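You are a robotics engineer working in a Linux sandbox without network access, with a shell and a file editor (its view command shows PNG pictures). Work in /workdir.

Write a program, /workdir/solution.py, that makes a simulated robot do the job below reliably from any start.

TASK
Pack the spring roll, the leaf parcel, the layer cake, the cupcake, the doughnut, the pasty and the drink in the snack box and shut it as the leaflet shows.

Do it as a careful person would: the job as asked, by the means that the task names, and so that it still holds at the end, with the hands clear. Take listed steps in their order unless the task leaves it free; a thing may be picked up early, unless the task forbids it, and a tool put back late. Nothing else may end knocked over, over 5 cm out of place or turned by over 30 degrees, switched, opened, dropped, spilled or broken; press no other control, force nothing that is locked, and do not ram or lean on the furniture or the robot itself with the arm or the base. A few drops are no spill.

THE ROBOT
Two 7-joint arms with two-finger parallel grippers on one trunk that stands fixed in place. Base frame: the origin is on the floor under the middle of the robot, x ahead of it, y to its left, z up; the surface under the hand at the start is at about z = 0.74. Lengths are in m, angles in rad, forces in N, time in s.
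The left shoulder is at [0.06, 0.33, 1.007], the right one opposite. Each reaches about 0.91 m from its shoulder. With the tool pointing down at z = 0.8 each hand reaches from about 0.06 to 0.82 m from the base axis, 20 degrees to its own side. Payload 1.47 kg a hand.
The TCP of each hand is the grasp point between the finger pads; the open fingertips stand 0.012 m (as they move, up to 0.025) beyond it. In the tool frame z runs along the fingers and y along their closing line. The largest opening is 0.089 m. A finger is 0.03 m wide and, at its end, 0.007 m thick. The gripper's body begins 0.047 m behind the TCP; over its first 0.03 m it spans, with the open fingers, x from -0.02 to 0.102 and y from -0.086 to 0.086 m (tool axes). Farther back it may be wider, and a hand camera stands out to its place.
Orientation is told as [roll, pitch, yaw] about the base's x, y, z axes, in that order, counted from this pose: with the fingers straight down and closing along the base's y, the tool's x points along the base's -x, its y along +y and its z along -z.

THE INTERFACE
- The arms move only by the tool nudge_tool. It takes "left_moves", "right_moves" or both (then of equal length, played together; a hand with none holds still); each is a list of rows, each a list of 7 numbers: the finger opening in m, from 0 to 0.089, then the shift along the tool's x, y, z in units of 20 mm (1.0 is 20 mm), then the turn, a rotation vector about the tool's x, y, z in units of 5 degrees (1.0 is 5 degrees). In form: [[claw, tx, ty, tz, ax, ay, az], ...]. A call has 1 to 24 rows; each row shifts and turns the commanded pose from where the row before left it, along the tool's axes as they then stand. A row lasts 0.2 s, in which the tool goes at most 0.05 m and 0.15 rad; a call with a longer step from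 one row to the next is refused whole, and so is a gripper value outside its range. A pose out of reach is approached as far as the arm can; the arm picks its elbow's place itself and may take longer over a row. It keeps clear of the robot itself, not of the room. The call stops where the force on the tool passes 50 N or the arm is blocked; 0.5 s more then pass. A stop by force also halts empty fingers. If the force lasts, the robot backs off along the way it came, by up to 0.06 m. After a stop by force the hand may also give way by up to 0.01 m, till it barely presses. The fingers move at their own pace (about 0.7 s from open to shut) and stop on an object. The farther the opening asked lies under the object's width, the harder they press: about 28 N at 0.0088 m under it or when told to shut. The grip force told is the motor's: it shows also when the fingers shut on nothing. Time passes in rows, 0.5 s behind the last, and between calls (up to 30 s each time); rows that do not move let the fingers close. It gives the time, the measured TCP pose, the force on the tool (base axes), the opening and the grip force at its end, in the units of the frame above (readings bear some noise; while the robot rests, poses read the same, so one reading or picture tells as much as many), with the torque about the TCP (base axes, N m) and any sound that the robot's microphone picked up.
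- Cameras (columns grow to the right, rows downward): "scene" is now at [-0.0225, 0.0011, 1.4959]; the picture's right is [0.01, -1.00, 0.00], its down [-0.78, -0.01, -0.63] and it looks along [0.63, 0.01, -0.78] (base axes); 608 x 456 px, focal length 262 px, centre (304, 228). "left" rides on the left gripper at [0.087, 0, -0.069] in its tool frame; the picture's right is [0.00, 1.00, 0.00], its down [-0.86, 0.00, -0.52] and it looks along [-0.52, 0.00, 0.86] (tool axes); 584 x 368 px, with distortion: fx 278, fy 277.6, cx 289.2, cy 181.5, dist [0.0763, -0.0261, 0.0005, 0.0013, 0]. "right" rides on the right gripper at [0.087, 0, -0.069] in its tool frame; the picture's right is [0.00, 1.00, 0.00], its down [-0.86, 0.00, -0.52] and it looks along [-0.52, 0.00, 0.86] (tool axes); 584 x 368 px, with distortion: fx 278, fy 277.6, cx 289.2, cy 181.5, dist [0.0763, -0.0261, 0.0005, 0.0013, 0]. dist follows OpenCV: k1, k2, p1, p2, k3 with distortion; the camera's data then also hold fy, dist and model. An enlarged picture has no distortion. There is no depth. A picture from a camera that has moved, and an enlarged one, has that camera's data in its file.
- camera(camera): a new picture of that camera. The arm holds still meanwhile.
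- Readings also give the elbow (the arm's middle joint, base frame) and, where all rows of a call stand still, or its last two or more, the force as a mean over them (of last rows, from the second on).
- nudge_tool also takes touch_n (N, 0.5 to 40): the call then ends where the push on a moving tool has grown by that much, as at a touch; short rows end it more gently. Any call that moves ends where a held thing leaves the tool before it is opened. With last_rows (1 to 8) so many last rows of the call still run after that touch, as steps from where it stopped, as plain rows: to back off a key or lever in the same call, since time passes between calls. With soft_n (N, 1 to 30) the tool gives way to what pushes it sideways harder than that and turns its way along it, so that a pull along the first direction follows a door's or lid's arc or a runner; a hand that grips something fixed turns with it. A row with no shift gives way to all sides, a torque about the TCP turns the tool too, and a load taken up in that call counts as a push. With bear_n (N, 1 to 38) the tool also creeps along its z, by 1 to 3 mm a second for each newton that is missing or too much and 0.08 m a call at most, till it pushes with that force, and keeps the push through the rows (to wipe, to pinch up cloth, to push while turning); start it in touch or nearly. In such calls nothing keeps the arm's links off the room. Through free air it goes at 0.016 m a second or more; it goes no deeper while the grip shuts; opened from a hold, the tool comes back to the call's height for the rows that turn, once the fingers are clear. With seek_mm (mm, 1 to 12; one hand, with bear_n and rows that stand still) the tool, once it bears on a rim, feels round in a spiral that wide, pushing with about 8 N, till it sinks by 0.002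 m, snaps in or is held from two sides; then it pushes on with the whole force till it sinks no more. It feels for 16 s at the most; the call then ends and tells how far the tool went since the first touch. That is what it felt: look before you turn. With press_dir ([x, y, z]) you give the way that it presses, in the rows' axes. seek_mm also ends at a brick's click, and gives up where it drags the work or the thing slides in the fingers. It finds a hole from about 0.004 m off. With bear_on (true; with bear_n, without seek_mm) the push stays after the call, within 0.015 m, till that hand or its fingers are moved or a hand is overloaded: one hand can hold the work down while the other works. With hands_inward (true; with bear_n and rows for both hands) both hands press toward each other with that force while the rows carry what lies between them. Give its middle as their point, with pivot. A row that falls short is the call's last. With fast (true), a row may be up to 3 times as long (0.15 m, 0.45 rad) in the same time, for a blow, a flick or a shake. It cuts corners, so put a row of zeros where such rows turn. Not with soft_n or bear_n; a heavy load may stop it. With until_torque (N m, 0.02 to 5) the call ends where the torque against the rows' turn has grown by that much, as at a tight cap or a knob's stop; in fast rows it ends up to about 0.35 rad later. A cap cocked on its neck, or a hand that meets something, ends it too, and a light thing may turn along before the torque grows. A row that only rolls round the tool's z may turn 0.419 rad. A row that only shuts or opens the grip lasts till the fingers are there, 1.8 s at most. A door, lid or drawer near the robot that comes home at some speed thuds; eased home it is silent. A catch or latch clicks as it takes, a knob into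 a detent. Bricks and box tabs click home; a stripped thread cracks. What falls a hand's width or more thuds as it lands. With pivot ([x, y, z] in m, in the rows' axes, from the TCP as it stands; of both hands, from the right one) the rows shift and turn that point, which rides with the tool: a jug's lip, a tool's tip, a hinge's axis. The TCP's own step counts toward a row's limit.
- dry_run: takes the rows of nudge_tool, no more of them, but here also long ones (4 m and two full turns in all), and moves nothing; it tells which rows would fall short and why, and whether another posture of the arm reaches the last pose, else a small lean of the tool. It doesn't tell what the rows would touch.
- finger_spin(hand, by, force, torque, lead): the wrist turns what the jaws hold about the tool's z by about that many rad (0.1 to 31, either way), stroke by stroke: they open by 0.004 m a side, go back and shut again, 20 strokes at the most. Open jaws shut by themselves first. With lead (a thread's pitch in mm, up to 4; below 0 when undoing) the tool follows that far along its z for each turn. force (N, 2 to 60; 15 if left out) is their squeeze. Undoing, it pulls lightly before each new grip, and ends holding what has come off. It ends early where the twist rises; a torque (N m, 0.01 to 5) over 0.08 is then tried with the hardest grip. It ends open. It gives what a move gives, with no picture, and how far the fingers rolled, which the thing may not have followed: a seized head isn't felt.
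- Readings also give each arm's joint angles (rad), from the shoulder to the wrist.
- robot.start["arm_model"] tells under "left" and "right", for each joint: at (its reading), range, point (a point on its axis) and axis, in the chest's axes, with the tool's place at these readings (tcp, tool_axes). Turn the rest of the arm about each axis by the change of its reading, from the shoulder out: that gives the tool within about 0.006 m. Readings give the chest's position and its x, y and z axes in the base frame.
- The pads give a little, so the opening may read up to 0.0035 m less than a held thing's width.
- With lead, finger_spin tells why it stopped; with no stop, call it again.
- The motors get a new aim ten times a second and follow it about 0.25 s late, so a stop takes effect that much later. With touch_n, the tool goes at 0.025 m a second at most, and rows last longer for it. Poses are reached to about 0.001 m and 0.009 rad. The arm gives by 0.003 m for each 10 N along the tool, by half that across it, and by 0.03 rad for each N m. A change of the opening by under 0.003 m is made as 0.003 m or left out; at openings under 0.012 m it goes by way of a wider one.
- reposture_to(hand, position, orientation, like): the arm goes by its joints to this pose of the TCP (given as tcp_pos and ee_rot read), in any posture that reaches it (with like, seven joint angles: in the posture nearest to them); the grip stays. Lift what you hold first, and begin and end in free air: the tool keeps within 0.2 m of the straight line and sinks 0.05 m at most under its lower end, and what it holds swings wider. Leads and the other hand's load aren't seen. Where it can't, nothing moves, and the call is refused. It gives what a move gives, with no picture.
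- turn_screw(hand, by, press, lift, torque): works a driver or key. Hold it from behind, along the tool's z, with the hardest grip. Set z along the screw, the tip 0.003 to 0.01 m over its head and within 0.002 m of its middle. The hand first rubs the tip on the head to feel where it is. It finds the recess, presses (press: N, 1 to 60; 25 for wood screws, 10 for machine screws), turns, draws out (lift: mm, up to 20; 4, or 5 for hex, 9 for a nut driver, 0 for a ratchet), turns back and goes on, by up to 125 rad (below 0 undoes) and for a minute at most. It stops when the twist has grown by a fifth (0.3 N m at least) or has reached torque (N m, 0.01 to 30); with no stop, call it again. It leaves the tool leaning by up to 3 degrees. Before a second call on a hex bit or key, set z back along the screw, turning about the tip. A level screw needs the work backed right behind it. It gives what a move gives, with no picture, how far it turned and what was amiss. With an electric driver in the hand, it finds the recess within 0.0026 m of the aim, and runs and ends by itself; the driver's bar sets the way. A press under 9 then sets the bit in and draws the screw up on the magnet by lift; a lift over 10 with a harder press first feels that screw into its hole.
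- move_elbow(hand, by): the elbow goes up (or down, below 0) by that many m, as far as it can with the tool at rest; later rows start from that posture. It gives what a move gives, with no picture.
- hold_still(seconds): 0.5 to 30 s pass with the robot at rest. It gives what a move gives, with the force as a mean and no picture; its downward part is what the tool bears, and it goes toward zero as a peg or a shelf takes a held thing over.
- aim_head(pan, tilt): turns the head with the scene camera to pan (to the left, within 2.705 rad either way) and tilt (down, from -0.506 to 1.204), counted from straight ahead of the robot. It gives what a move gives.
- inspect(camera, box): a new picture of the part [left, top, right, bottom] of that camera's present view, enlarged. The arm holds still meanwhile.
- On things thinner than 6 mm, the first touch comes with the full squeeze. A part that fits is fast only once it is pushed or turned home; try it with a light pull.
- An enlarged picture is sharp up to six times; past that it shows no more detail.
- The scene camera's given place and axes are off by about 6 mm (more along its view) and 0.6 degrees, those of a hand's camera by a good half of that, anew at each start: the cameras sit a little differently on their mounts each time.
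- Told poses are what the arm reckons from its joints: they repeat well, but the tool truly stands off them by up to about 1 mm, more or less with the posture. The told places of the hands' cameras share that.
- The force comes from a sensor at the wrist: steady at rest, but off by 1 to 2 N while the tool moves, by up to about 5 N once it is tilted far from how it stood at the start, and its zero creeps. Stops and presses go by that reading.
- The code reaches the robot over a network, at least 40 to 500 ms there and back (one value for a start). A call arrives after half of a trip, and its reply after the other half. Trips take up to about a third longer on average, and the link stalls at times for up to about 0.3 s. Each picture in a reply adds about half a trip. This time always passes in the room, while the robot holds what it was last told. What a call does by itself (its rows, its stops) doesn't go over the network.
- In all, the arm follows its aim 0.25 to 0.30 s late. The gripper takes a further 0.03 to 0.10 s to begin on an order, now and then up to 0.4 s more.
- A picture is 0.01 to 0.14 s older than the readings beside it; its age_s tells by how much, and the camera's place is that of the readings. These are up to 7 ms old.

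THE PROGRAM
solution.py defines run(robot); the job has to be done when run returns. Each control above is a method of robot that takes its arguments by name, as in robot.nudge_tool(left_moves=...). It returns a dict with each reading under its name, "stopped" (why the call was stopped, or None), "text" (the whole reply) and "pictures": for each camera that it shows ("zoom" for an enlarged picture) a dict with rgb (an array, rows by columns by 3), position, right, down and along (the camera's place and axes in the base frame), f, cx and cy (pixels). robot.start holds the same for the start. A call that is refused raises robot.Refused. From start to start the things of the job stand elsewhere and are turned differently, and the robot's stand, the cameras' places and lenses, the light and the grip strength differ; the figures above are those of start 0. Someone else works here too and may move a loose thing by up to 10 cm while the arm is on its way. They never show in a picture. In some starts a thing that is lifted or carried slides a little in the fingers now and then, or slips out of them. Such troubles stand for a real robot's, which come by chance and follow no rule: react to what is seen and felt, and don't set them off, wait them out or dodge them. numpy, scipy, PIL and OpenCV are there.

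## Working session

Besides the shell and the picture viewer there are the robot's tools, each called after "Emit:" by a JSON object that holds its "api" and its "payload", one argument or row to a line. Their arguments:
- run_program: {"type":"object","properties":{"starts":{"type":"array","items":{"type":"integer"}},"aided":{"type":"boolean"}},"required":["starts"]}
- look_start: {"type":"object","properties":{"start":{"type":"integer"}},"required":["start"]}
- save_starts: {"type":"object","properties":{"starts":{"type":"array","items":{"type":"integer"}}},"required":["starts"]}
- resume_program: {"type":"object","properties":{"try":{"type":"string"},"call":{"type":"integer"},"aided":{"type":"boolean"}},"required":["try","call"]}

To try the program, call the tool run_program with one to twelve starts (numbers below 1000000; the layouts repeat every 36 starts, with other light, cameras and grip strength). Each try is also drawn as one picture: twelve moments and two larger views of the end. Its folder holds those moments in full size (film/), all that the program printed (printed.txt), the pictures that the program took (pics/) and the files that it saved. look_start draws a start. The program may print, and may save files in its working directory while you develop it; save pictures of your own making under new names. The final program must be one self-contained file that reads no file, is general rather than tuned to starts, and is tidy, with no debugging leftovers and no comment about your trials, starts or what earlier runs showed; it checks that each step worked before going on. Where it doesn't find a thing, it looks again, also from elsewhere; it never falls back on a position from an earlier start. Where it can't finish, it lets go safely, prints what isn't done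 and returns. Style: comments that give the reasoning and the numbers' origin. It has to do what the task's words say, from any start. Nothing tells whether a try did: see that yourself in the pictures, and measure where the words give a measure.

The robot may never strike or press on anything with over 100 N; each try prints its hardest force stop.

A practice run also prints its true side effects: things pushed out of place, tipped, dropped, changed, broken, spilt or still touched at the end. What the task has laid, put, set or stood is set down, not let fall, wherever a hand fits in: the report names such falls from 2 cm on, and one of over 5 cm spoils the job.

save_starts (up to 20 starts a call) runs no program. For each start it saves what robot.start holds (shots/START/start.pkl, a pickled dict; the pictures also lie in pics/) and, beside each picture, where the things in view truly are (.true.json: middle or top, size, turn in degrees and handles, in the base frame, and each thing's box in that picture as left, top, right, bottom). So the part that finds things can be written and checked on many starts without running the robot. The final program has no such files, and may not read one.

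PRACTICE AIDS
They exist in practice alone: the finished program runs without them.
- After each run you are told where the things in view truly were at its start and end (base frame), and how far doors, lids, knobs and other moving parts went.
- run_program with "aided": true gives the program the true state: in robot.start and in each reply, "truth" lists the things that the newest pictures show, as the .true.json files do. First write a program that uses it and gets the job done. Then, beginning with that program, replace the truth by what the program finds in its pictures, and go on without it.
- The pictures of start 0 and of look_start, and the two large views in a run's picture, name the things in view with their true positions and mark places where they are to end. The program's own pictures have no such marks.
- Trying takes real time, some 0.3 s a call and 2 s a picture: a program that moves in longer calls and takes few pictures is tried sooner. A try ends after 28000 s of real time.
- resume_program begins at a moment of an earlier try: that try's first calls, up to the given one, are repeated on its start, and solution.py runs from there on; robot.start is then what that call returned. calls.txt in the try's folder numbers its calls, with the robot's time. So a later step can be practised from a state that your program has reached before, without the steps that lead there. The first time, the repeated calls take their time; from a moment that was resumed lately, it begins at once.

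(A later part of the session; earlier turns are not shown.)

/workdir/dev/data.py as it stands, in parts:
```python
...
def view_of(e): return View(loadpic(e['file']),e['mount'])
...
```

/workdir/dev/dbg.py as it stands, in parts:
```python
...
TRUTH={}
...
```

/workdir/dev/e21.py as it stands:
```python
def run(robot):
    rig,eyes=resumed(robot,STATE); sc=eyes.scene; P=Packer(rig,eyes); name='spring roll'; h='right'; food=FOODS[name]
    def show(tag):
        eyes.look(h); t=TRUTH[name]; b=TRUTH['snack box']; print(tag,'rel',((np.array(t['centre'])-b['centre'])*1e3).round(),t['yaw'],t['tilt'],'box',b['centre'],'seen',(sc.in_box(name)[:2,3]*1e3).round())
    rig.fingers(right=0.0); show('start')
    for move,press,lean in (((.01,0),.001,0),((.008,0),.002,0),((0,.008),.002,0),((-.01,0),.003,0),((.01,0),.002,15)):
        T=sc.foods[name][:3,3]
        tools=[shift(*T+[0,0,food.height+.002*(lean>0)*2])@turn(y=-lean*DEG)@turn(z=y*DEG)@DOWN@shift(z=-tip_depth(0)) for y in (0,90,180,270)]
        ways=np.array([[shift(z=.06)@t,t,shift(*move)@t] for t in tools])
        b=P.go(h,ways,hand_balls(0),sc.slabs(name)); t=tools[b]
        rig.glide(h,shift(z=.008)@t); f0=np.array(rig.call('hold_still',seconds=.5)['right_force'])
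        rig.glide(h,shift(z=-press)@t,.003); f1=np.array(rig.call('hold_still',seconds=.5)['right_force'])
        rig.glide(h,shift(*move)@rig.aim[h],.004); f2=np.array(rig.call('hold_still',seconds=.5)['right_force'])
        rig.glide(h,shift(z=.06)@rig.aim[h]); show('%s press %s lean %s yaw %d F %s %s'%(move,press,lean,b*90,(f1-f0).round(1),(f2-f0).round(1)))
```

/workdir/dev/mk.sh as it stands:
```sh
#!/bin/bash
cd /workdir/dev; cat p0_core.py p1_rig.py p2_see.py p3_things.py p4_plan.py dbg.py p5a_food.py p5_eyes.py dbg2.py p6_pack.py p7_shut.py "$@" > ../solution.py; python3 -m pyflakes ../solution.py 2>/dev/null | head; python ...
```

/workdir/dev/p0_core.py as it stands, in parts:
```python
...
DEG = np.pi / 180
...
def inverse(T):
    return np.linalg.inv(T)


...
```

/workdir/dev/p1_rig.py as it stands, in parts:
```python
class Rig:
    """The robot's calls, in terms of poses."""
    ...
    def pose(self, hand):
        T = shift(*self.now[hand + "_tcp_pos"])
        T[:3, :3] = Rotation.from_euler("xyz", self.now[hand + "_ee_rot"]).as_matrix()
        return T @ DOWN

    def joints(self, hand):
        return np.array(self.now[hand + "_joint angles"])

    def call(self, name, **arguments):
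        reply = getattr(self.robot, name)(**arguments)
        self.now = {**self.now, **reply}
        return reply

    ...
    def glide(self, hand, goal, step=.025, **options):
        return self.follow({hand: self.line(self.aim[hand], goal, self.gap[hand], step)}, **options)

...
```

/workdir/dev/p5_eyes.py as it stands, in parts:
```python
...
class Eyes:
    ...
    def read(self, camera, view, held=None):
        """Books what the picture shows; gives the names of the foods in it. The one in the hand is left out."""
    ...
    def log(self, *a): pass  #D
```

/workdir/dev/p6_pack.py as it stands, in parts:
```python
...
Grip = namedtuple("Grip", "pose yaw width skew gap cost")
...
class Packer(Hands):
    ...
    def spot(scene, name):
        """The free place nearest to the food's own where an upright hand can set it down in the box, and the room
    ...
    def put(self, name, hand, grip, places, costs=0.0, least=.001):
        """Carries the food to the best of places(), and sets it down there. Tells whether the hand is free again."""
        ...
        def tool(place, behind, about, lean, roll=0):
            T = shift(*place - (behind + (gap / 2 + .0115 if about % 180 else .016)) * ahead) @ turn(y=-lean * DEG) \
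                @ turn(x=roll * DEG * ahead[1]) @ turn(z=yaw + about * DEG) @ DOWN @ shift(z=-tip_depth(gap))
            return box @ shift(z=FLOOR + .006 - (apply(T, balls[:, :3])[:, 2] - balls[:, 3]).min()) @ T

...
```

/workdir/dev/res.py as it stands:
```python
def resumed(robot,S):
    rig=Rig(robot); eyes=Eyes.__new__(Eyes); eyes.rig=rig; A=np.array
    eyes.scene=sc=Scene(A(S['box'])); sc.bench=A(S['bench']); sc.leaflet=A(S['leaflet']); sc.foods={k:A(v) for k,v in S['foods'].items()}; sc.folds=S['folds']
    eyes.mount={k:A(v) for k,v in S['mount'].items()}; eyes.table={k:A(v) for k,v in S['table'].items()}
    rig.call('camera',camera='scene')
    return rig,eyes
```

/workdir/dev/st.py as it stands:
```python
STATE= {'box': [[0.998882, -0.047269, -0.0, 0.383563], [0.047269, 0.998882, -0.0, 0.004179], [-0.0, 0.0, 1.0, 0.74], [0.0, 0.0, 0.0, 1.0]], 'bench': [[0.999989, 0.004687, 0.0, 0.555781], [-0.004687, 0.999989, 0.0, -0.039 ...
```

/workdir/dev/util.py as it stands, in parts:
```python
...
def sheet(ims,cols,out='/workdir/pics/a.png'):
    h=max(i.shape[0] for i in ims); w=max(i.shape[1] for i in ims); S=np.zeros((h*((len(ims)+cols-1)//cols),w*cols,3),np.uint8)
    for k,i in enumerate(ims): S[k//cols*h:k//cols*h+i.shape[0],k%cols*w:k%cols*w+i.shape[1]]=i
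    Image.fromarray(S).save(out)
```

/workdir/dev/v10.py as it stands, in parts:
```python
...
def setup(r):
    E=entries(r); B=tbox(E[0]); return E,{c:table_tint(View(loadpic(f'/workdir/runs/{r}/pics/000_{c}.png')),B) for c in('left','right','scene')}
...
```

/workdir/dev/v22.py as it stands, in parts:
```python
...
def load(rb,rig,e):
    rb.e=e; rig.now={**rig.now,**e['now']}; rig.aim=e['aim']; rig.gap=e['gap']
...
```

```bash
cd /workdir/runs/059_start72; ls; head -c 600 calls.txt; echo; awk '{ if ($0 ~ /./) print }' calls.txt | sed -n 52,85p | cut -c1-260
```

```text
calls.txt
film
film.png
log.pkl
pics
printed.txt
solution.py
1 6.3 s reposture_to
2 7.7 s reposture_to
3 7.8 s camera
4 11.3 s reposture_to
5 13.2 s reposture_to
6 13.2 s camera
7 17.2 s reposture_to
8 17.3 s camera
9 20.9 s reposture_to
10 23.0 s reposture_to
11 23.1 s camera
12 30.1 s reposture_to
13 30.2 s camera
14 43.0 s nudge_tool
15 45.5 s reposture_to
16 50.9 s reposture_to
17 51.0 s camera
18 52.8 s nudge_tool
19 54.0 s nudge_tool
20 54.1 s camera
21 55.9 s nudge_tool
22 57.0 s nudge_tool
23 57.1 s camera
24 63.3 s reposture_to
25 64.5 s nudge_tool
26 66.7 s reposture_to
27 66.8 s camera
28 68.6 s nudge_tool
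29 70.1 s nudge_tool
30 71.3 s nudge
52 103.1 s hold_still
53 104.2 s hold_still
54 105.5 s nudge_tool
55 105.6 s camera
56 109.8 s reposture_to
57 111.3 s reposture_to
58 112.4 s reposture_to
59 112.4 s camera
60 113.8 s hold_still
61 114.9 s hold_still
62 116.0 s hold_still
63 117.4 s nudge_tool
64 118.5 s hold_still
65 119.5 s hold_still
66 120.6 s hold_still
67 123.5 s reposture_to
68 126.0 s reposture_to
69 126.0 s camera
70 130.0 s nudge_tool
71 131.7 s reposture_to
72 131.9 s camera
73 133.8 s nudge_tool
74 135.1 s nudge_tool
75 135.1 s camera
76 137.9 s nudge_tool
77 138.0 s camera
78 140.1 s nudge_tool
79 141.5 s nudge_tool
80 142.9 s nudge_tool
81 143.9 s hold_still
82 145.0 s hold_still
83 146.1 s hold_still
84 147.2 s nudge_tool
85 148.0 s nudge_tool
```

```bash
cd /workdir/dev; cat t22.py; cat util.py; cat v23.py v20.py
```

```text
import glob,pickle,numpy as np,collections,sys
D=collections.defaultdict(list)
for f in sorted(glob.glob('/workdir/runs/0[3-9]*/log.pkl')):
    for e in pickle.load(open(f,'rb')):
        if e['tag'].startswith('sag') and 'grip' in e:
            n=' '.join(e['tag'].split()[2:]).rstrip(' 2'); h=e['camera']; t=e['truth'].get(n)
            if not t: continue
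            G=e['grip']; held=e['aim'][h]@np.linalg.inv(G)
            sag=held[2,3]-t['foot_top_z'][0]
            pitch=np.degrees(np.arcsin(G[2,0])); roll=np.degrees(np.arcsin(G[2,1]))
            D[n].append((f.split('/')[3][:3]+f.split('/')[3][9:],e['tag'].split()[1],'%.1f'%(e['gap'][h]*1e3),'%.1f'%(e['now'][h+'_width']*1e3),e['now'][h+'_finger_force'],'p%d r%d'%(round(pitch),round(roll)),'sag %.0f'%(sag*1e3),'tilt',t['tilt']))
for n in sys.argv[1:]:
    print(n)
    for r in D[n]: print('  ',*r)
import json,pickle,sys,time,glob,os
from PIL import Image
exec(open('/workdir/dev/p0_core.py').read()); exec(open('/workdir/dev/p2_see.py').read()); exec(open('/workdir/dev/p3_things.py').read())
np.set_printoptions(precision=4,suppress=True,linewidth=170)
def loadpic(f):
    p=json.load(open(f[:-4]+'.json')); p['rgb']=np.array(Image.open(f).convert('RGB')); return p
def truth_of(s):
    th={}
    for c in ['scene','left','right']:
        for t in json.load(open(f'/workdir/shots/{s}/pics/000_{c}.true.json'))['things']: th[t['name']]=t
    return th
def draw(im,view,pieces,pose,col,z=1):
    e=view.project(apply(pose,pieces.reshape(-1,3))).reshape(-1,2,2)
    for a,b in e:
        if np.abs(np.r_[a,b]).max()<3000: cv2.line(im,tuple((((a+.5)*z-.5)*16).astype(int)),tuple(((((a+b)/2+.5)*z-.5)*16).astype(int)),col,1,cv2.LINE_AA,4)
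def sheet(ims,cols,out='/workdir/pics/a.png'):
    h=max(i.shape[0] for i in ims); w=max(i.shape[1] for i in ims); S=np.zeros((h*((len(ims)+cols-1)//cols),w*cols,3),np.uint8)
    for k,i in enumerate(ims): S[k//cols*h:k//cols*h+i.shape[0],k%cols*w:k%cols*w+i.shape[1]]=i
    Image.fromarray(S).save(out)
from v20 import *
ims=[]; cache={}
for a in sys.argv[1:]:
    r,i=a.split(':'); r=r if '_' in r else '030_start'+r
    if r not in cache: cache[r]=setup(r)
    E,W=cache[r]; e=E[int(i)]; v=view_of(e); M=colour_masks(v,W[e['camera']])
    im=np.hstack([v.rgb,paint(v,M)]); im=cv2.resize(im,None,fx=.68,fy=.68,interpolation=cv2.INTER_AREA); cv2.putText(im,a+' '+e['tag'],(3,12),0,.45,(255,255,0)); ims.append(im)
sheet(ims,2)
from v10 import *
exec(open('p1_rig.py').read()); exec(open('p5_eyes.py').read())
COL=np.array([(0,255,0),(0,0,255),(255,0,0),(255,160,0),(255,255,0),(255,0,255),(0,255,255)])
def paint(v,M):
    o=v.rgb.copy()//2
    for c,m in zip(COL,M.values()): o[m>.5]=c
    return o
if __name__=='__main__':
  ims=[]
  for n in (0,9,23,26):
    th=truth_of(n); c=th['snack box']['centre']; B=shift(*c[:2],TABLE)
    for cam in('right',):
        v=View(loadpic(f'/workdir/shots/{n}/pics/000_{cam}.png')); M=colour_masks(v,table_tint(v,B)); x,y=v.project(np.array([th['layer cake']['centre']]))[0]
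        A=np.array([[4,0,150-4*x],[0,4,150-4*y]]); ims+=[cv2.warpAffine(i,A,(300,300),flags=cv2.INTER_CUBIC) for i in (v.rgb,paint(v,M))]
  sheet(ims,4)
```

```bash
cd /workdir/dev; cat > v32.py <<'E'
from v20 import *
E,W=setup(sys.argv[1]); n=sys.argv[2]; t0,t1=map(float,sys.argv[3:5]); ims=[]
for i,e in enumerate(E):
    if t0<=e['now']['t']<=t1:
        h=e['camera']; t=e['truth'].get(n); N=e['now']
        x=''
        if h!='scene':
            x='tcp %s rot %s gap %.1f w %.1f f %s'%(N[h+'_tcp_pos'],np.round(np.array(N[h+'_ee_rot'])/DEG),e['gap'][h]*1e3,N[h+'_width']*1e3,N[h+'_finger_force'])
            if t: x+=' in tool %s'%((inverse(e['aim'][h])@np.r_[t['centre'],1])[:3]*1e3).round()
        print(i,e['tag'],'t%.0f'%N['t'],x,t and (t['centre'],t['yaw'],t['tilt'],t['size']),n in e['seen'])
        v=view_of(e); im=cv2.resize(v.rgb,None,fx=.68,fy=.68,interpolation=cv2.INTER_AREA); cv2.putText(im,'%d %s'%(i,e['tag']),(3,12),0,.45,(255,255,0)); ims.append(im)
sheet(ims[:12],4 if len(ims)>6 else 3)
E
python3 v32.py 059_start72 "spring roll" 88 133; cp ../pics/a.png ../pics/b.png; python3 v32.py 059_start77 "cupcake" 258 312
```

```text
10 pick pack spring roll 0 t88 tcp [0.743, -0.0498, 0.8564] rot [ -0. -10.   0.] gap 54.0 w 53.6 f 0.1 in tool [ -6.   2. 105.] ([0.767, -0.047, 0.753], -1.0, 0, [0.078, 0.032, 0.026]) True
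11 pick pack spring roll 1 t92 tcp [0.7479, -0.0474, 0.8126] rot [ -0. -10.  -1.] gap 54.0 w 53.6 f 0.1 in tool [-8.  0. 61.] ([0.767, -0.047, 0.753], -1.0, 0, [0.078, 0.032, 0.026]) True
12 pick pack spring roll 2 t94 tcp [0.7537, -0.0471, 0.7782] rot [ -0. -10.  -1.] gap 54.0 w 53.6 f 0.0 in tool [-9. -0. 26.] ([0.767, -0.047, 0.753], -1.0, 0, [0.078, 0.032, 0.026]) True
13 sag pick spring roll 2 t106 tcp [0.7529, -0.0471, 0.8062] rot [ -0. -10.  -1.] gap 28.5 w 28.7 f 1.6 in tool [-9. -1. 26.] ([0.767, -0.048, 0.783], -1.0, 0, [0.078, 0.032, 0.026]) True
14 sag put spring roll  t112 tcp [0.4471, 0.1057, 0.8734] rot [ -0. -10.  -1.] gap 28.5 w 28.4 f 0.1 in tool [151.  59.  95.] ([0.316, 0.167, 0.754], -8.0, 178, [0.078, 0.032, 0.026]) False
15 search pack spring roll  t126  ([0.317, 0.169, 0.753], -7.0, 180, [0.078, 0.032, 0.026]) True
16 pick pack spring roll 0 t132 tcp [0.3203, 0.1649, 0.8547] rot [-0.  0. -1.] gap 54.0 w 54.8 f 0.0 in tool [  3.   3. 102.] ([0.317, 0.169, 0.753], -7.0, 180, [0.078, 0.032, 0.026]) True
26 leave push layer cake  t258 tcp [0.4406, 0.0212, 0.8691] rot [-12.   0.  -1.] gap 16.0 w 15.9 f 0.2 in tool [-118.  353.   38.] ([0.561, 0.359, 0.759], 19.0, 0, [0.048, 0.048, 0.038]) True
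27 pick pack cupcake 0 t270 tcp [0.5628, 0.3618, 0.8516] rot [ 0.  0. 90.] gap 70.0 w 70.0 f 0.1 in tool [ 3.  2. 93.] ([0.561, 0.359, 0.759], 19.0, 0, [0.048, 0.048, 0.038]) True
28 pick pack cupcake 1 t274 tcp [0.5607, 0.3616, 0.8072] rot [ 0.  0. 90.] gap 70.0 w 70.0 f 0.0 in tool [ 3. -1. 48.] ([0.561, 0.359, 0.759], 19.0, 0, [0.048, 0.048, 0.038]) True
29 pick pack cupcake 2 t278 tcp [0.5605, 0.3607, 0.772] rot [ 0.  0. 90.] gap 70.0 w 70.0 f 0.0 in tool [ 2. -1. 13.] ([0.561, 0.359, 0.759], 19.0, 0, [0.048, 0.048, 0.038]) True
30 sag pick cupcake 2 t288 tcp [0.5606, 0.3605, 0.8015] rot [ 0.  0. 90.] gap 43.0 w 44.0 f 1.3 in tool [ 2. -1. 14.] ([0.561, 0.359, 0.788], 19.0, 0, [0.048, 0.048, 0.038]) True
31 sag put cupcake  t297 tcp [0.4766, 0.037, 0.8695] rot [-0.  0. -0.] gap 43.0 w 52.4 f 0.0 in tool [  7. -13. 108.] ([0.469, 0.024, 0.761], -87.0, 0, [0.048, 0.048, 0.038]) True
```

View /workdir/pics/b.png

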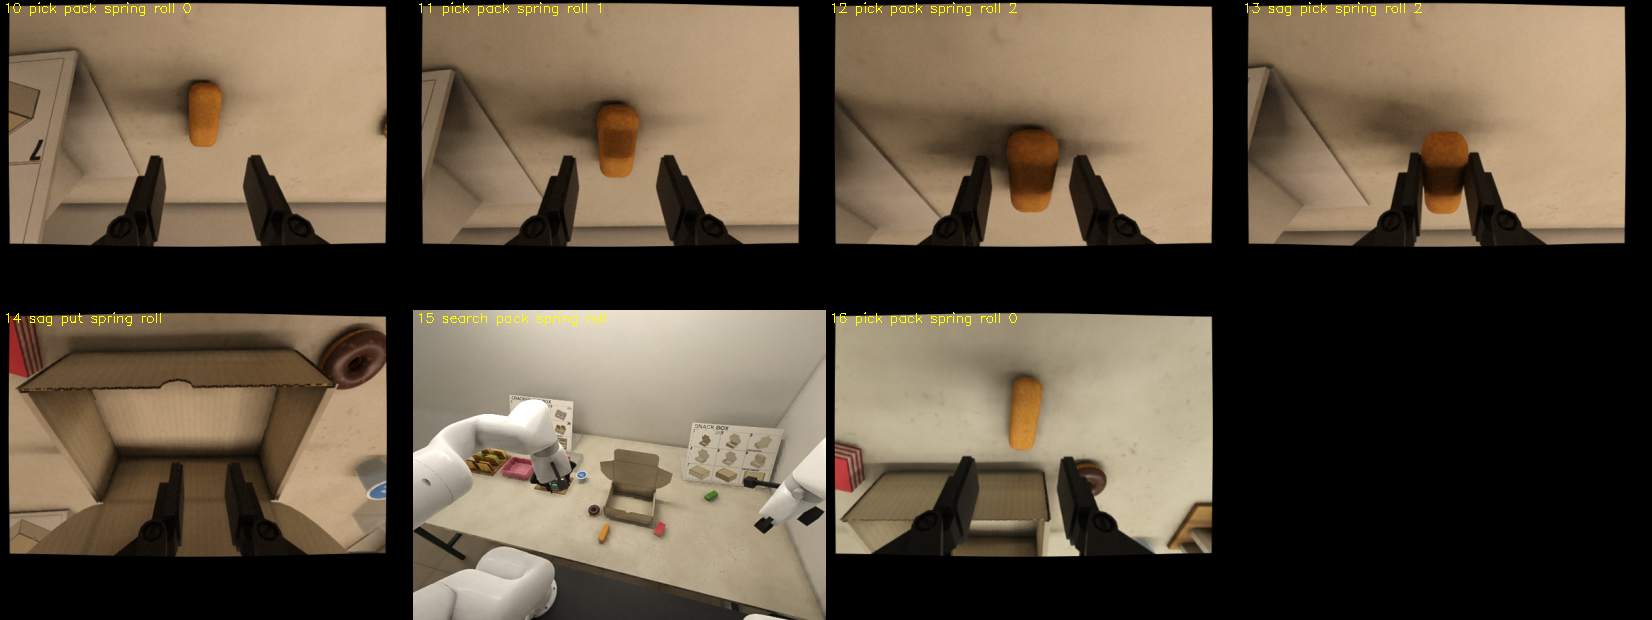

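View /workdir/pics/a.png

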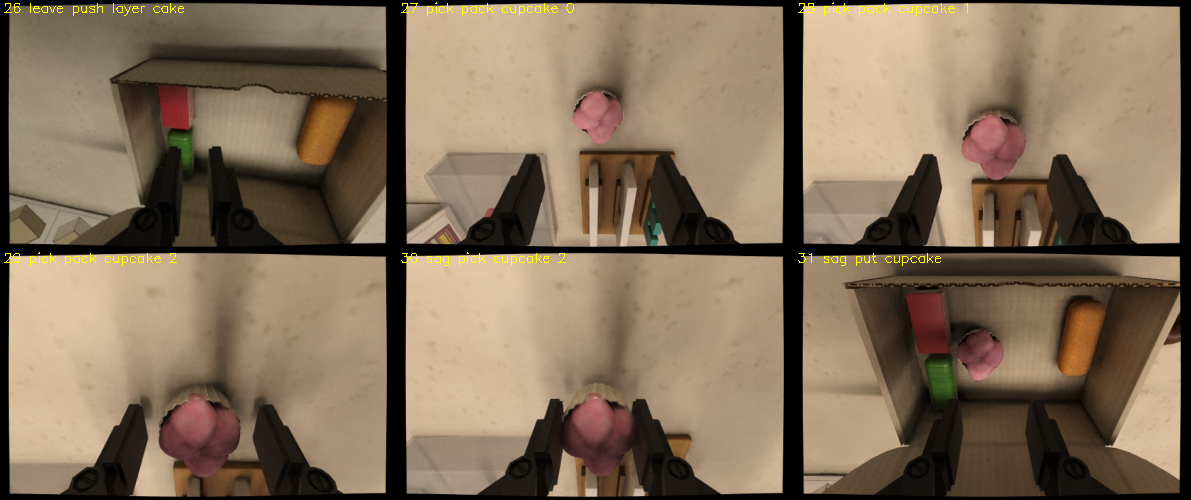

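```bash
cd /workdir/dev; grep -l "lost on the way\|on lifting" ../runs/0[4-5]*/printed.txt | while read f; do echo $f; grep -n "lost on the way\|on lifting\|heard" $f | cut -c1-150; done; cat > t24.py <<'E'
import glob,pickle,numpy as np
for f in sorted(glob.glob('/workdir/runs/0[3-9]*/log.pkl')):
    L=pickle.load(open(f,'rb'))
    for i,e in enumerate(L):
        if e['tag'].startswith('sag') and 'grip' in e:
            n=' '.join(e['tag'].split()[2:]).rstrip(' 2'); h=e['camera']; t=e['truth'].get(n)
            if not t: continue
            held=e['aim'][h]@np.linalg.inv(e['grip']); d=np.array(t['centre'])-held[:3,3]-held[:3,2]*t['size'][2]/2
            if np.linalg.norm(d)>.0055 or e['now'][h+'_width']-e['gap'][h]>.004:
                print(f.split('/')[3],i,e['tag'],'t%.0f'%e['now']['t'],'gap %.1f w %.1f'%(e['gap'][h]*1e3,e['now'][h+'_width']*1e3),e['now'][h+'_finger_force'],(d*1e3).round(),t['tilt'])
E
python3 t24.py | grep -v "^05[5-8]" | tail -60
```

```text
../runs/044_start47/printed.txt
7:   on lifting None
9:   on lifting None
11:   on lifting None
13:   on lifting None
15:   on lifting None
17:   on lifting None
19:   on lifting None
22:   on lifting None
25:   on lifting None
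28:   on lifting None
31:   on lifting None
../runs/044_start52/printed.txt
5:sprin r 0.7 0.0 ok   on lifting None
6:sprin r 0.7 0.0 ok   !! t=147 heard: thud, thu
7:   lost on the way
../runs/048_start13/printed.txt
40:   lost on the way
../runs/048_start9/printed.txt
29:   on lifting None
33:   on lifting None
41:   on lifting None
45:   on lifting None
../runs/052_start47/printed.txt
9:layer r 1.0 0.0 ok   on lifting 0.014
../runs/052_start54/printed.txt
5:layer r 1.0 0.0 ok   !! t=193 heard: thu
6:   lost on the way
../runs/052_start55/printed.txt
12:   on lifting None
../runs/053_start59/printed.txt
12: room 3   on lifting None
../runs/053_start60/printed.txt
10:   lost on the way
11:   !! t=413 heard: thu
../runs/054_start68/printed.txt
6:layer r 1.1 0.2 oklayer r 0.8 0.0 ok   !! t=318 heard: thu
7:   lost on the way
../runs/057_start65/printed.txt
12:   on lifting 0.008
../runs/059_start72/printed.txt
6:sprin r 1.2 0.4 ok   !! t=112 heard: thu
7:   lost on the way
../runs/059_start77/printed.txt
8:cupca l 0.7 0.0 ok   lost on the way
036_start46 29 sag pick layer cake 2 t232 gap 28.5 w 28.0 0.5 [13.  2. -1.] 1
036_start46 30 sag put layer cake  t239 gap 28.5 w 28.0 1.4 [11. -7. -2.] 3
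037_start41 50 sag pick pasty 2 t400 gap 30.6 w 30.7 0.0 [ -2.   1. -31.] 0
044_start47 17 sag pick leaf parcel 2 t152 gap 29.1 w 28.8 0.1 [ 17.  -1. -31.] 0
044_start47 22 sag pick leaf parcel 2 t190 gap 29.1 w 28.8 0.0 [  2.  -3. -31.] 0
044_start47 27 sag pick leaf parcel 2 t232 gap 29.1 w 28.8 0.0 [  1.  -1. -31.] 0
044_start47 32 sag pick leaf parcel 2 t269 gap 29.1 w 28.8 0.0 [  1.  -1. -31.] 0
044_start47 37 sag pick leaf parcel 2 t307 gap 29.1 w 28.8 0.1 [  2.  -1. -31.] 0
044_start47 42 sag pick leaf parcel 2 t345 gap 29.1 w 28.8 0.1 [  1.  -0. -31.] 0
044_start47 47 sag pick leaf parcel 2 t386 gap 29.1 w 28.8 0.1 [  2.  -3. -30.] 0
044_start47 52 sag pick leaf parcel 2 t427 gap 28.2 w 28.0 0.0 [  2.  -3. -31.] 0
044_start47 57 sag pick leaf parcel 2 t465 gap 28.2 w 28.0 0.1 [  1.  -2. -31.] 0
044_start47 62 sag pick leaf parcel 2 t504 gap 28.2 w 29.2 0.1 [  1.  -4. -31.] 0
044_start47 69 sag pick leaf parcel 2 t576 gap 29.1 w 28.8 0.0 [  1.  -2. -31.] 0
044_start52 10 sag pick spring roll 2 t83 gap 74.5 w 72.3 0.8 [ 7. -1.  0.] 0
044_start52 11 sag put spring roll  t88 gap 74.5 w 72.8 0.8 [-4. -6.  0.] 0
044_start52 16 sag pick spring roll 2 t119 gap 28.5 w 28.8 0.1 [  3.  -1. -30.] 0
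044_start52 22 sag put spring roll  t150 gap 28.5 w 29.6 0.1 [-30.  39. -95.] 180
048_start13 56 sag _s pasty  t346 gap 70.6 w 70.4 0.0 [-34.  25. -95.] 0
048_start9 44 sag _s pasty 2 t247 gap 30.6 w 30.8 0.0 [ -3.   0. -31.] 0
048_start9 49 sag _s pasty 2 t270 gap 30.6 w 30.4 0.1 [ -3.  -0. -31.] 0
048_start9 60 sag _s pasty 2 t330 gap 70.6 w 70.8 0.1 [ -1.  -0. -31.] 0
048_start9 65 sag _s pasty 2 t352 gap 70.6 w 70.4 0.0 [ -0.  -0. -31.] 0
052_start54 25 sag put layer cake  t196 gap 28.5 w 28.3 0.0 [ -54. -171.  -97.] 180
052_start54 51 sag put doughnut  t383 gap 49.5 w 49.1 1.0 [ 0.  1. -5.] 0
052_start55 54 sag pick pasty 2 t439 gap 30.6 w 30.5 0.0 [ -0.   1. -31.] 0
053_start59 58 sag pick drink 2 t451 gap 52.0 w 51.4 0.0 [-10. -11. -30.] 0
054_start65 61 sag put drink  t513 gap 52.0 w 54.0 18.0 [-2. -0. -7.] 2
054_start66 29 sag pick layer cake 2 t248 gap 28.0 w 28.1 0.9 [ 2. -6.  0.] 0
054_start66 30 sag put layer cake  t255 gap 28.0 w 28.1 1.3 [-6.  3. -1.] 0
054_start68 36 sag put layer cake  t319 gap 28.0 w 28.0 0.0 [-91.  32. -97.] 0
059_start72 14 sag put spring roll  t112 gap 28.5 w 28.4 0.1 [-145.   61.  -96.] 178
059_start74 59 sag put drink  t491 gap 52.0 w 54.1 3.1 [ 3. -0. -6.] 2
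059_start75 28 sag put layer cake  t231 gap 28.0 w 28.5 0.3 [ 1. -0. -6.] 1
059_start75 55 sag put drink  t440 gap 52.0 w 54.2 17.7 [ 0.  1. -6.] 1
059_start75 56 sag put drink  t442 gap 52.0 w 54.2 17.9 [ 1.  0. -6.] 1
059_start77 31 sag put cupcake  t297 gap 43.0 w 52.4 0.0 [ -6. -13. -95.] 0
```

View /workdir/runs/059_start72/film.png

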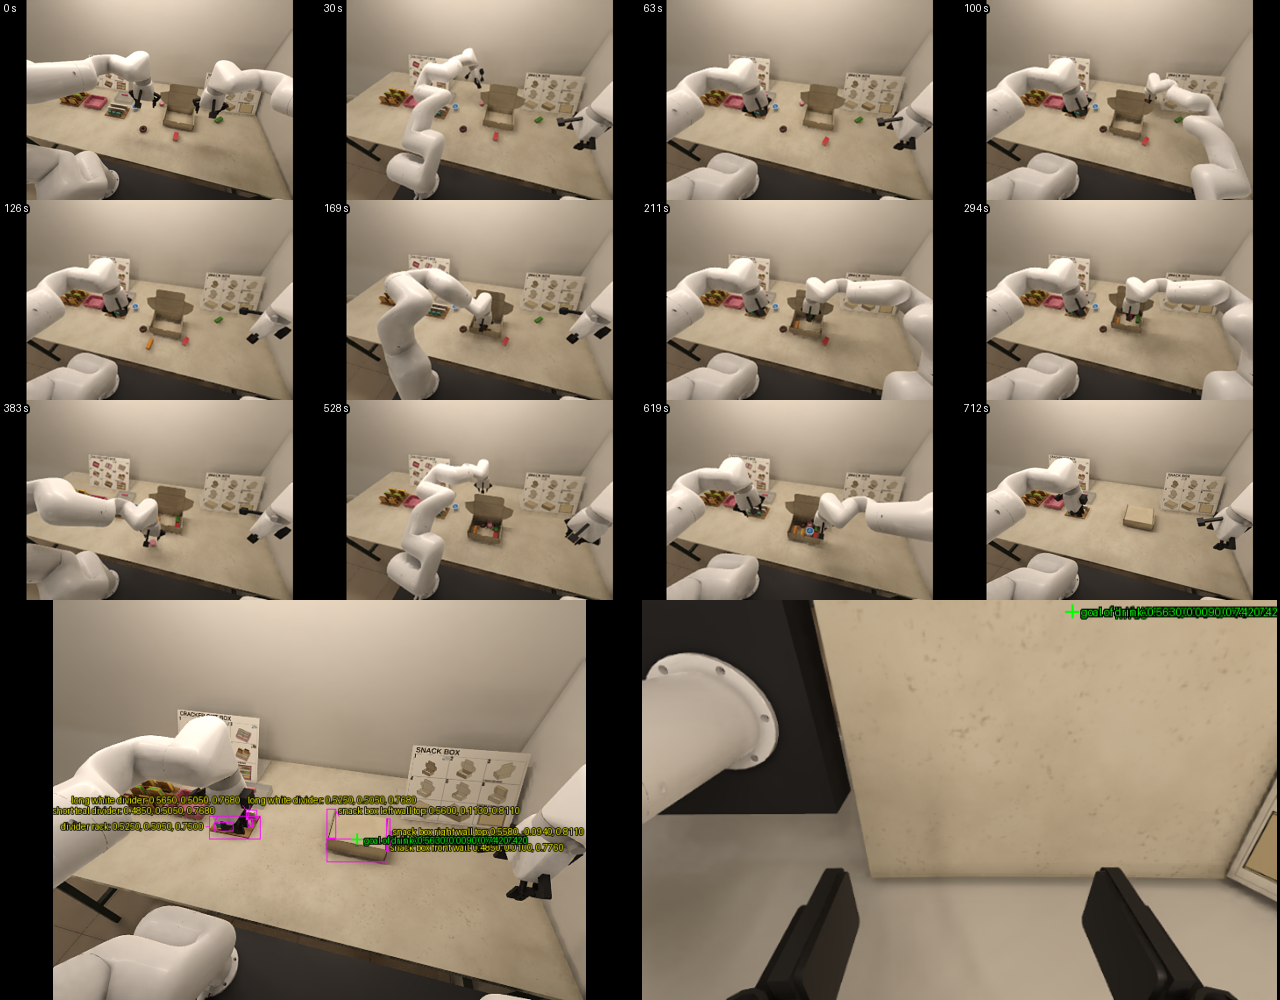

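```bash
cd /workdir/dev; cat state.py res.py e22.py e23.py; python3 state.py 059_start72 105.6 > st.py; cut -c1-300 st.py; sed -n 44,58p ../runs/059_start72/calls.txt
```

```text
# state.py run time -> python literal of the scene at the last look before that time
from v10 import *
r,t=sys.argv[1],float(sys.argv[2]); L=[e for e in pickle.load(open(f'/workdir/runs/{r}/log.pkl','rb')) if e['now']['t']<=t+.01]; S=L[-1]['scene']
M={h:mount_of(View(loadpic(f'/workdir/runs/{r}/pics/000_{h}.png'))) for h in HANDS}; M['scene']=np.eye(4)
W={c:table_tint(View(loadpic(f'/workdir/runs/{r}/pics/000_{c}.png'),M[c]),S['bench']) for c in M}
f=lambda x:{k:f(v) for k,v in x.items()} if isinstance(x,dict) else np.round(np.array(x,float),6).tolist()
print('\nSTATE=',f(dict(S,mount=M,table=W)))

def resumed(robot,S):
    rig=Rig(robot); eyes=Eyes.__new__(Eyes); eyes.rig=rig; A=np.array
    eyes.scene=sc=Scene(A(S['box'])); sc.bench=A(S['bench']); sc.leaflet=A(S['leaflet']); sc.foods={k:A(v) for k,v in S['foods'].items()}; sc.folds=S['folds']
    eyes.mount={k:A(v) for k,v in S['mount'].items()}; eyes.table={k:A(v) for k,v in S['table'].items()}
    rig.call('camera',camera='scene')
    return rig,eyes

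def run(robot):
    rig,eyes=resumed(robot,STATE); P=Packer(rig,eyes); P.pack('spring roll')

def run(robot):
    rig=Rig(robot); h='left'; tool=shift(z=-.095)@rig.aim[h]
    for z,st,n in ((.012,.025,4),(-.002,.003,2)):
        print(rig.glide(h,shift(z=z)@tool,st,touch_n=n), rig.now['text'][:700], rig.joints(h))

STATE= {'box': [[0.999901, 0.014097, 0.0, 0.477998], [-0.014097, 0.999901, 0.0, 0.087357], [0.0, 0.0, 1.0, 0.74], [0.0, 0.0, 0.0, 1.0]], 'bench': [[1.0, -0.0, 0.0, 0.556514], [-0.0, 1.0, 0.0, 0.008005], [0.0, 0.0, 1.0, 0.74], [0.0, 0.0, 0.0, 1.0]], 'leaflet': [[0.996915, -0.078491, 0.0, 0.713906], [
44 91.6 s camera
45 94.4 s nudge_tool
46 94.5 s camera
47 97.3 s nudge_tool
48 98.7 s nudge_tool
49 100.1 s nudge_tool
50 100.9 s nudge_tool
51 102.0 s hold_still
52 103.1 s hold_still
53 104.2 s hold_still
54 105.5 s nudge_tool
55 105.6 s camera
56 109.8 s reposture_to
57 111.3 s reposture_to
58 112.4 s reposture_to
```

```bash
cd /workdir/dev; python3 - <<'E'
import pickle,numpy as np
L=pickle.load(open('/workdir/runs/059_start72/log.pkl','rb')); e=L[13]
open('e26.py','w').write('''
G=np.array(%s)
def run(robot):
    rig,eyes=resumed(robot,STATE); P=Packer(rig,eyes); h='right'; rig.gap[h]=.0285; name='spring roll'; sc=eyes.scene
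    grip=Grip(G,0,.032,0,.054,0); sc.foods[name]=rig.aim[h]@inverse(G)
    sw=Rig.swing
    def swing(self,hand,q,goal=None,halvings=2):
        q0=self.joints(hand); t0=self.now['t']; r=sw(self,hand,q,goal,halvings); N=self.now
        print('swing',(self.arm[hand].tool(np.linspace(q0,q,5))[:,:3,3]).round(2).tolist(),'dq',np.abs(q-q0).max().round(2),'dt %%.1f'%%(N['t']-t0),N[hand+'_width'],N[hand+'_finger_force'])
        self.call('camera',camera=hand); t=TRUTH[name]; print('   ',t['centre'],t['tilt'],(inverse(self.aim[hand])@np.r_[t['centre'],1])[:3].round(3),self.now[hand+'_width'])
        return r
    Rig.swing=swing
    P.put(name,h,grip,lambda:[P.spot(sc,name)[0]])
'''%e['grip'].round(6).tolist())
E
./mk.sh res.py st.py e26.py
```

```text
(no output)
```

Emit:
{"api": "resume_program", "payload": {
  "try": "059_start72",
  "call": 55,
  "aided": true
}}

```text
start 72: the program ran to its end; ended at 120 s after 15 calls; force stops 0; side effects: snack roll broken; snack roll was dropped, not set down; spring roll was let fall 19 cm into its place; picture: runs/060_start72/film.png
truly, at the start (base frame, m): snack box inside top [0.559, 0.01, 0.742], turned -90.0 degrees; leaf parcel middle [0.616, -0.289, 0.752], turned 133.0 degrees; layer cake middle [0.405, 0.012, 0.752], turned -6.0 degrees; cupcake middle [0.68, 0.166, 0.759], turned 106.0 degrees; doughnut middle [0.412, 0.246, 0.751], turned 123.0 degrees; pasty middle [0.771, 0.176, 0.75], turned -172.0 degrees; drink middle [0.583, 0.369, 0.76], turned -113.0 degrees; snack box middle [0.555, 0.01, 0.741], turned -90.0 degrees; snack box right lid wing middle [0.629, -0.115, 0.886], turned to 0.0 degrees (shut 90.0, open 0.0); snack box right wall top middle [0.555, -0.094, 0.811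], turned to 90.0 degrees (shut 90.0, open 0.0); snack box tuck flap middle [0.629, 0.01, 0.988], turned to 0.0 degrees (shut 90.0, open 0.0); snack box right front ear middle [0.515, -0.094, 0.774], turned to 89.6 degrees (shut 90.0, open 0.0); snack box right outer wall middle [0.555, -0.096, 0.776], turned to 89.6 degrees (shut 90.0, open 0.0); snack box right inner wall middle [0.555, -0.091, 0.776], turned to 90.0 degrees (shut 90.0, open 0.0); snack box lid middle [0.629, 0.01, 0.883], turned to 0.0 degrees (shut 90.0, open 0.0); snack box left lid wing middle [0.629, 0.135, 0.886], turned to 0.0 degrees (shut 90.0, open 0.0)
truly, at the end (base frame, m): spring roll middle [0.329, 0.133, 0.754], turned -18.0 degrees; snack box inside top [0.481, 0.088, 0.742], turned -90.0 degrees; leaf parcel middle [0.616, -0.289, 0.752], turned 133.0 degrees; layer cake middle [0.385, -0.056, 0.752], turned -20.0 degrees; cupcake middle [0.68, 0.166, 0.759], turned 106.0 degrees; doughnut middle [0.412, 0.246, 0.751], turned 123.0 degrees; pasty middle [0.771, 0.176, 0.75], turned -172.0 degrees; drink middle [0.583, 0.369, 0.76], turned -113.0 degrees; snack box middle [0.477, 0.088, 0.741], turned -90.0 degrees; snack box lid middle [0.55, 0.087, 0.883], turned to 0.0 degrees (shut 90.0, open 0.0); snack box front wall middle [0.403, 0.088, 0.776], turned to 90.0 degrees (shut 90.0, open 0.0); snack box left wall top middle [0.477, 0.191, 0.811], turned to 90.0 degrees (shut 90.0, open 0.0); snack box left inner wall middle [0.477, 0.189, 0.776], turned to 90.0 degrees (shut 90.0, open 0.0); snack box left front ear middle [0.437, 0.191, 0.774], turned to 89.6 degrees (shut 90.0, open 0.0); snack box left outer wall middle [0.477, 0.194, 0.776], turned to 89.6 degrees (shut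 90.0, open 0.0); snack box right wall top middle [0.476, -0.016, 0.811], turned to 90.2 degrees (shut 90.0, open 0.0)
truly, parts that move: snack box right lid wing turns from 90 (shut) to 0 (open) degrees: 0 at the start, 0 to 0 on the way, 0 at the end; snack box right wall top turns from 90 (shut) to 0 (open) degrees: 90 at the start, 90 to 90.2 on the way, 90.2 at the end; snack box tuck flap turns from 90 (shut) to 0 (open) degrees: 0 at the start, 0 to 0 on the way, 0 at the end; snack box right front ear turns from 90 (shut) to 0 (open) degrees: 89.6 at the start, 89.6 to 89.7 on the way, 89.6 at the end; snack box right outer wall turns from 90 (shut) to 0 (open) degrees: 89.6 at the start, 89.6 to 89.9 on the way, 89.7 at the end; snack box right inner wall turns from 90 (shut) to 0 (open) degrees: 90 at the start, 90 to 90.2 on the way, 90.2 at the end; snack box lid turns from 90 (shut) to 0 (open) degrees: 0 at the start, 0 to 0 on the way, 0 at the end; snack box left lid wing turns from 90 (shut) to 0 (open) degrees: 0 at the start, 0 to 0 on the way, -0 at the end
swing [[0.75, -0.05, 0.81], [0.72, -0.05, 0.95], [0.65, -0.05, 1.07], [0.55, -0.04, 1.14], [0.45, -0.04, 1.15]] dq 1.25 dt 3.2 0.0287 0.7
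    [0.462, -0.038, 1.125] 4 [-0.009  0.     0.029] 0.0287
   !! t=110 heard: thu
swing [[0.45, -0.04, 1.15], [0.46, -0.0, 1.12], [0.46, 0.04, 1.07], [0.45, 0.08, 1.02], [0.42, 0.13, 0.97]] dq 0.58 dt 1.7 0.0284 0.1
    [0.329, 0.132, 0.757] 79 [0.129 0.002 0.193] 0.0284
swing [[0.42, 0.13, 0.97], [0.43, 0.12, 0.95], [0.44, 0.12, 0.92], [0.44, 0.11, 0.9], [0.45, 0.11, 0.87]] dq 0.23 dt 1.2 0.0284 0.1
    [0.329, 0.133, 0.754] 90 [0.138 0.026 0.097] 0.0284
   lost on the way
```

```bash
cd /workdir/dev; python3 - <<'E'
s=open('e26.py').read()
s=s[:s.index('    sw=Rig.swing')]+'''
    def show(tag):
        N=rig.now; w,f=N[h+'_width'],N[h+'_finger_force']; rig.call('camera',camera=h); t=TRUTH[name]
        print(tag,'t%.1f'%N['t'],N[h+'_tcp_pos'],w,f,t['tilt'],(inverse(rig.pose(h))@np.r_[t['centre'],1])[:3].round(4))
    def swing(self,hand,q,goal=None,halvings=2):
        q0=self.joints(hand); n=max(1,int(np.abs(q-q0).max()/.2))
        for s in np.linspace(0,1,n+1)[1:]:
            self.glide(hand,self.arm[hand].tool(q0+s*(q-q0)),.02); show('rows')
        return True
    Rig.swing=swing
    P.put(name,h,grip,lambda:[P.spot(sc,name)[0]])
'''
open('e27.py','w').write(s)
E
./mk.sh res.py st.py e27.py
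```

```text
(no output)
```

Emit:
{"api": "resume_program", "payload": {
  "try": "059_start72",
  "call": 55,
  "aided": true
}}

```text
start 72: the program ran to its end; ended at 132 s after 27 calls; force stops 0; side effects: snack roll broken; snack roll was dropped, not set down; spring roll was let fall 26 cm into its place; picture: runs/061_start72/film.png
truly, at the start (base frame, m): snack box inside top [0.559, 0.01, 0.742], turned -90.0 degrees; leaf parcel middle [0.616, -0.289, 0.752], turned 133.0 degrees; layer cake middle [0.405, 0.012, 0.752], turned -6.0 degrees; cupcake middle [0.68, 0.166, 0.759], turned 106.0 degrees; doughnut middle [0.412, 0.246, 0.751], turned 123.0 degrees; pasty middle [0.771, 0.176, 0.75], turned -172.0 degrees; drink middle [0.583, 0.369, 0.76], turned -113.0 degrees; snack box middle [0.555, 0.01, 0.741], turned -90.0 degrees; snack box right lid wing middle [0.629, -0.115, 0.886], turned to 0.0 degrees (shut 90.0, open 0.0); snack box right wall top middle [0.555, -0.094, 0.811], turned to 90.0 degrees (shut 90.0, open 0.0); snack box tuck flap middle [0.629, 0.01, 0.988], turned to 0.0 degrees (shut 90.0, open 0.0); snack box right front ear middle [0.515, -0.094, 0.774], turned to 89.6 degrees (shut 90.0, open 0.0); snack box right outer wall middle [0.555, -0.096, 0.776], turned to 89.6 degrees (shut 90.0, open 0.0); snack box right inner wall middle [0.555, -0.091, 0.776], turned to 90.0 degrees (shut 90.0, open 0.0); snack box lid middle [0.629, 0.01, 0.883], turned to 0.0 degrees (shut 90.0, open 0.0); snack box left lid wing middle [0.629, 0.135, 0.886], turned to 0.0 degrees (shut 90.0, open 0.0)
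truly, at the end (base frame, m): snack box inside top [0.479, 0.088, 0.742], turned -91.0 degrees; leaf parcel middle [0.616, -0.289, 0.752], turned 133.0 degrees; layer cake middle [0.385, -0.056, 0.752], turned -20.0 degrees; doughnut middle [0.412, 0.246, 0.751], turned 123.0 degrees; drink middle [0.583, 0.369, 0.76], turned -113.0 degrees; snack box middle [0.475, 0.088, 0.741], turned -91.0 degrees; snack box lid middle [0.548, 0.087, 0.883], turned to -0.0 degrees (shut 90.0, open 0.0); snack box front wall middle [0.401, 0.09, 0.776], turned to 90.0 degrees (shut 90.0, open 0.0); snack box left wall top middle [0.477, 0.192, 0.811], turned to 90.0 degrees (shut 90.0, open 0.0); snack box left inner wall middle [0.477, 0.189, 0.776], turned to 90.0 degrees (shut 90.0, open 0.0); snack box left front ear middle [0.437, 0.192, 0.774], turned to 89.6 degrees (shut 90.0, open 0.0); snack box left outer wall middle [0.477, 0.194, 0.776], turned to 89.6 degrees (shut 90.0, open 0.0); snack box right wall top middle [0.473, -0.016, 0.811], turned to 90.2 degrees (shut 90.0, open 0.0); snack box back wall middle [0.548, 0.087, 0.776], turned to 90.0 degrees (shut 90.0, open 0.0); snack box left lid wing middle [0.551, 0.211, 0.886], turned to -0.0 degrees (shut 90.0, open 0.0); snack box right inner wall middle [0.473, -0.013, 0.776], turned to 90.2 degrees (shut 90.0, open 0.0)
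truly, parts that move: snack box right lid wing turns from 90 (shut) to 0 (open) degrees: 0 at the start, 0 to 0.1 on the way, 0.1 at the end; snack box right wall top turns from 90 (shut) to 0 (open) degrees: 90 at the start, 90 to 90.2 on the way, 90.2 at the end; snack box tuck flap turns from 90 (shut) to 0 (open) degrees: 0 at the start, 0 to 0 on the way, 0 at the end; snack box right front ear turns from 90 (shut) to 0 (open) degrees: 89.6 at the start, 89.6 to 89.6 on the way, 89.6 at the end; snack box right outer wall turns from 90 (shut) to 0 (open) degrees: 89.6 at the start, 89.6 to 89.7 on the way, 89.7 at the end; snack box right inner wall turns from 90 (shut) to 0 (open) degrees: 90 at the start, 90 to 90.2 on the way, 90.2 at the end; snack box lid turns from 90 (shut) to 0 (open) degrees: 0 at the start, 0 to 0 on the way, -0 at the end; snack box left lid wing turns from 90 (shut) to 0 (open) degrees: 0 at the start, 0 to 0 on the way, -0 at the end
rows t108.3 [0.7366, -0.05, 0.9013] 0.0287 0.7 7 [-0.0092 -0.0001  0.0281]
rows t110.0 [0.7011, -0.0507, 0.9915] 0.0287 0.4 10 [-0.0087 -0.0004  0.0293]
rows t111.8 [0.6496, -0.05, 1.0692] 0.0284 0.4 12 [-0.0088 -0.0002  0.0304]
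   !! t=114 heard: thu
rows t113.7 [0.5855, -0.046, 1.1251] 0.0284 0.1 90 [0.0186 0.0044 0.3803]
rows t115.2 [0.5147, -0.0411, 1.1534] 0.0284 0.0 90 [-0.0433  0.0219  0.4181]
rows t117.0 [0.4475, -0.0379, 1.1522] 0.0284 0.0 90 [-0.1061  0.0671  0.4239]
rows t119.0 [0.4553, 0.0391, 1.0637] 0.0284 0.0 90 [-0.1131  0.0032  0.3363]
rows t121.1 [0.42, 0.1271, 0.9709] 0.0284 0.1 90 [-0.1689 -0.0923  0.2512]
rows t123.1 [0.447, 0.1055, 0.8745] 0.0284 0.2 90 [-0.1583 -0.0759  0.1499]
   lost on the way
```

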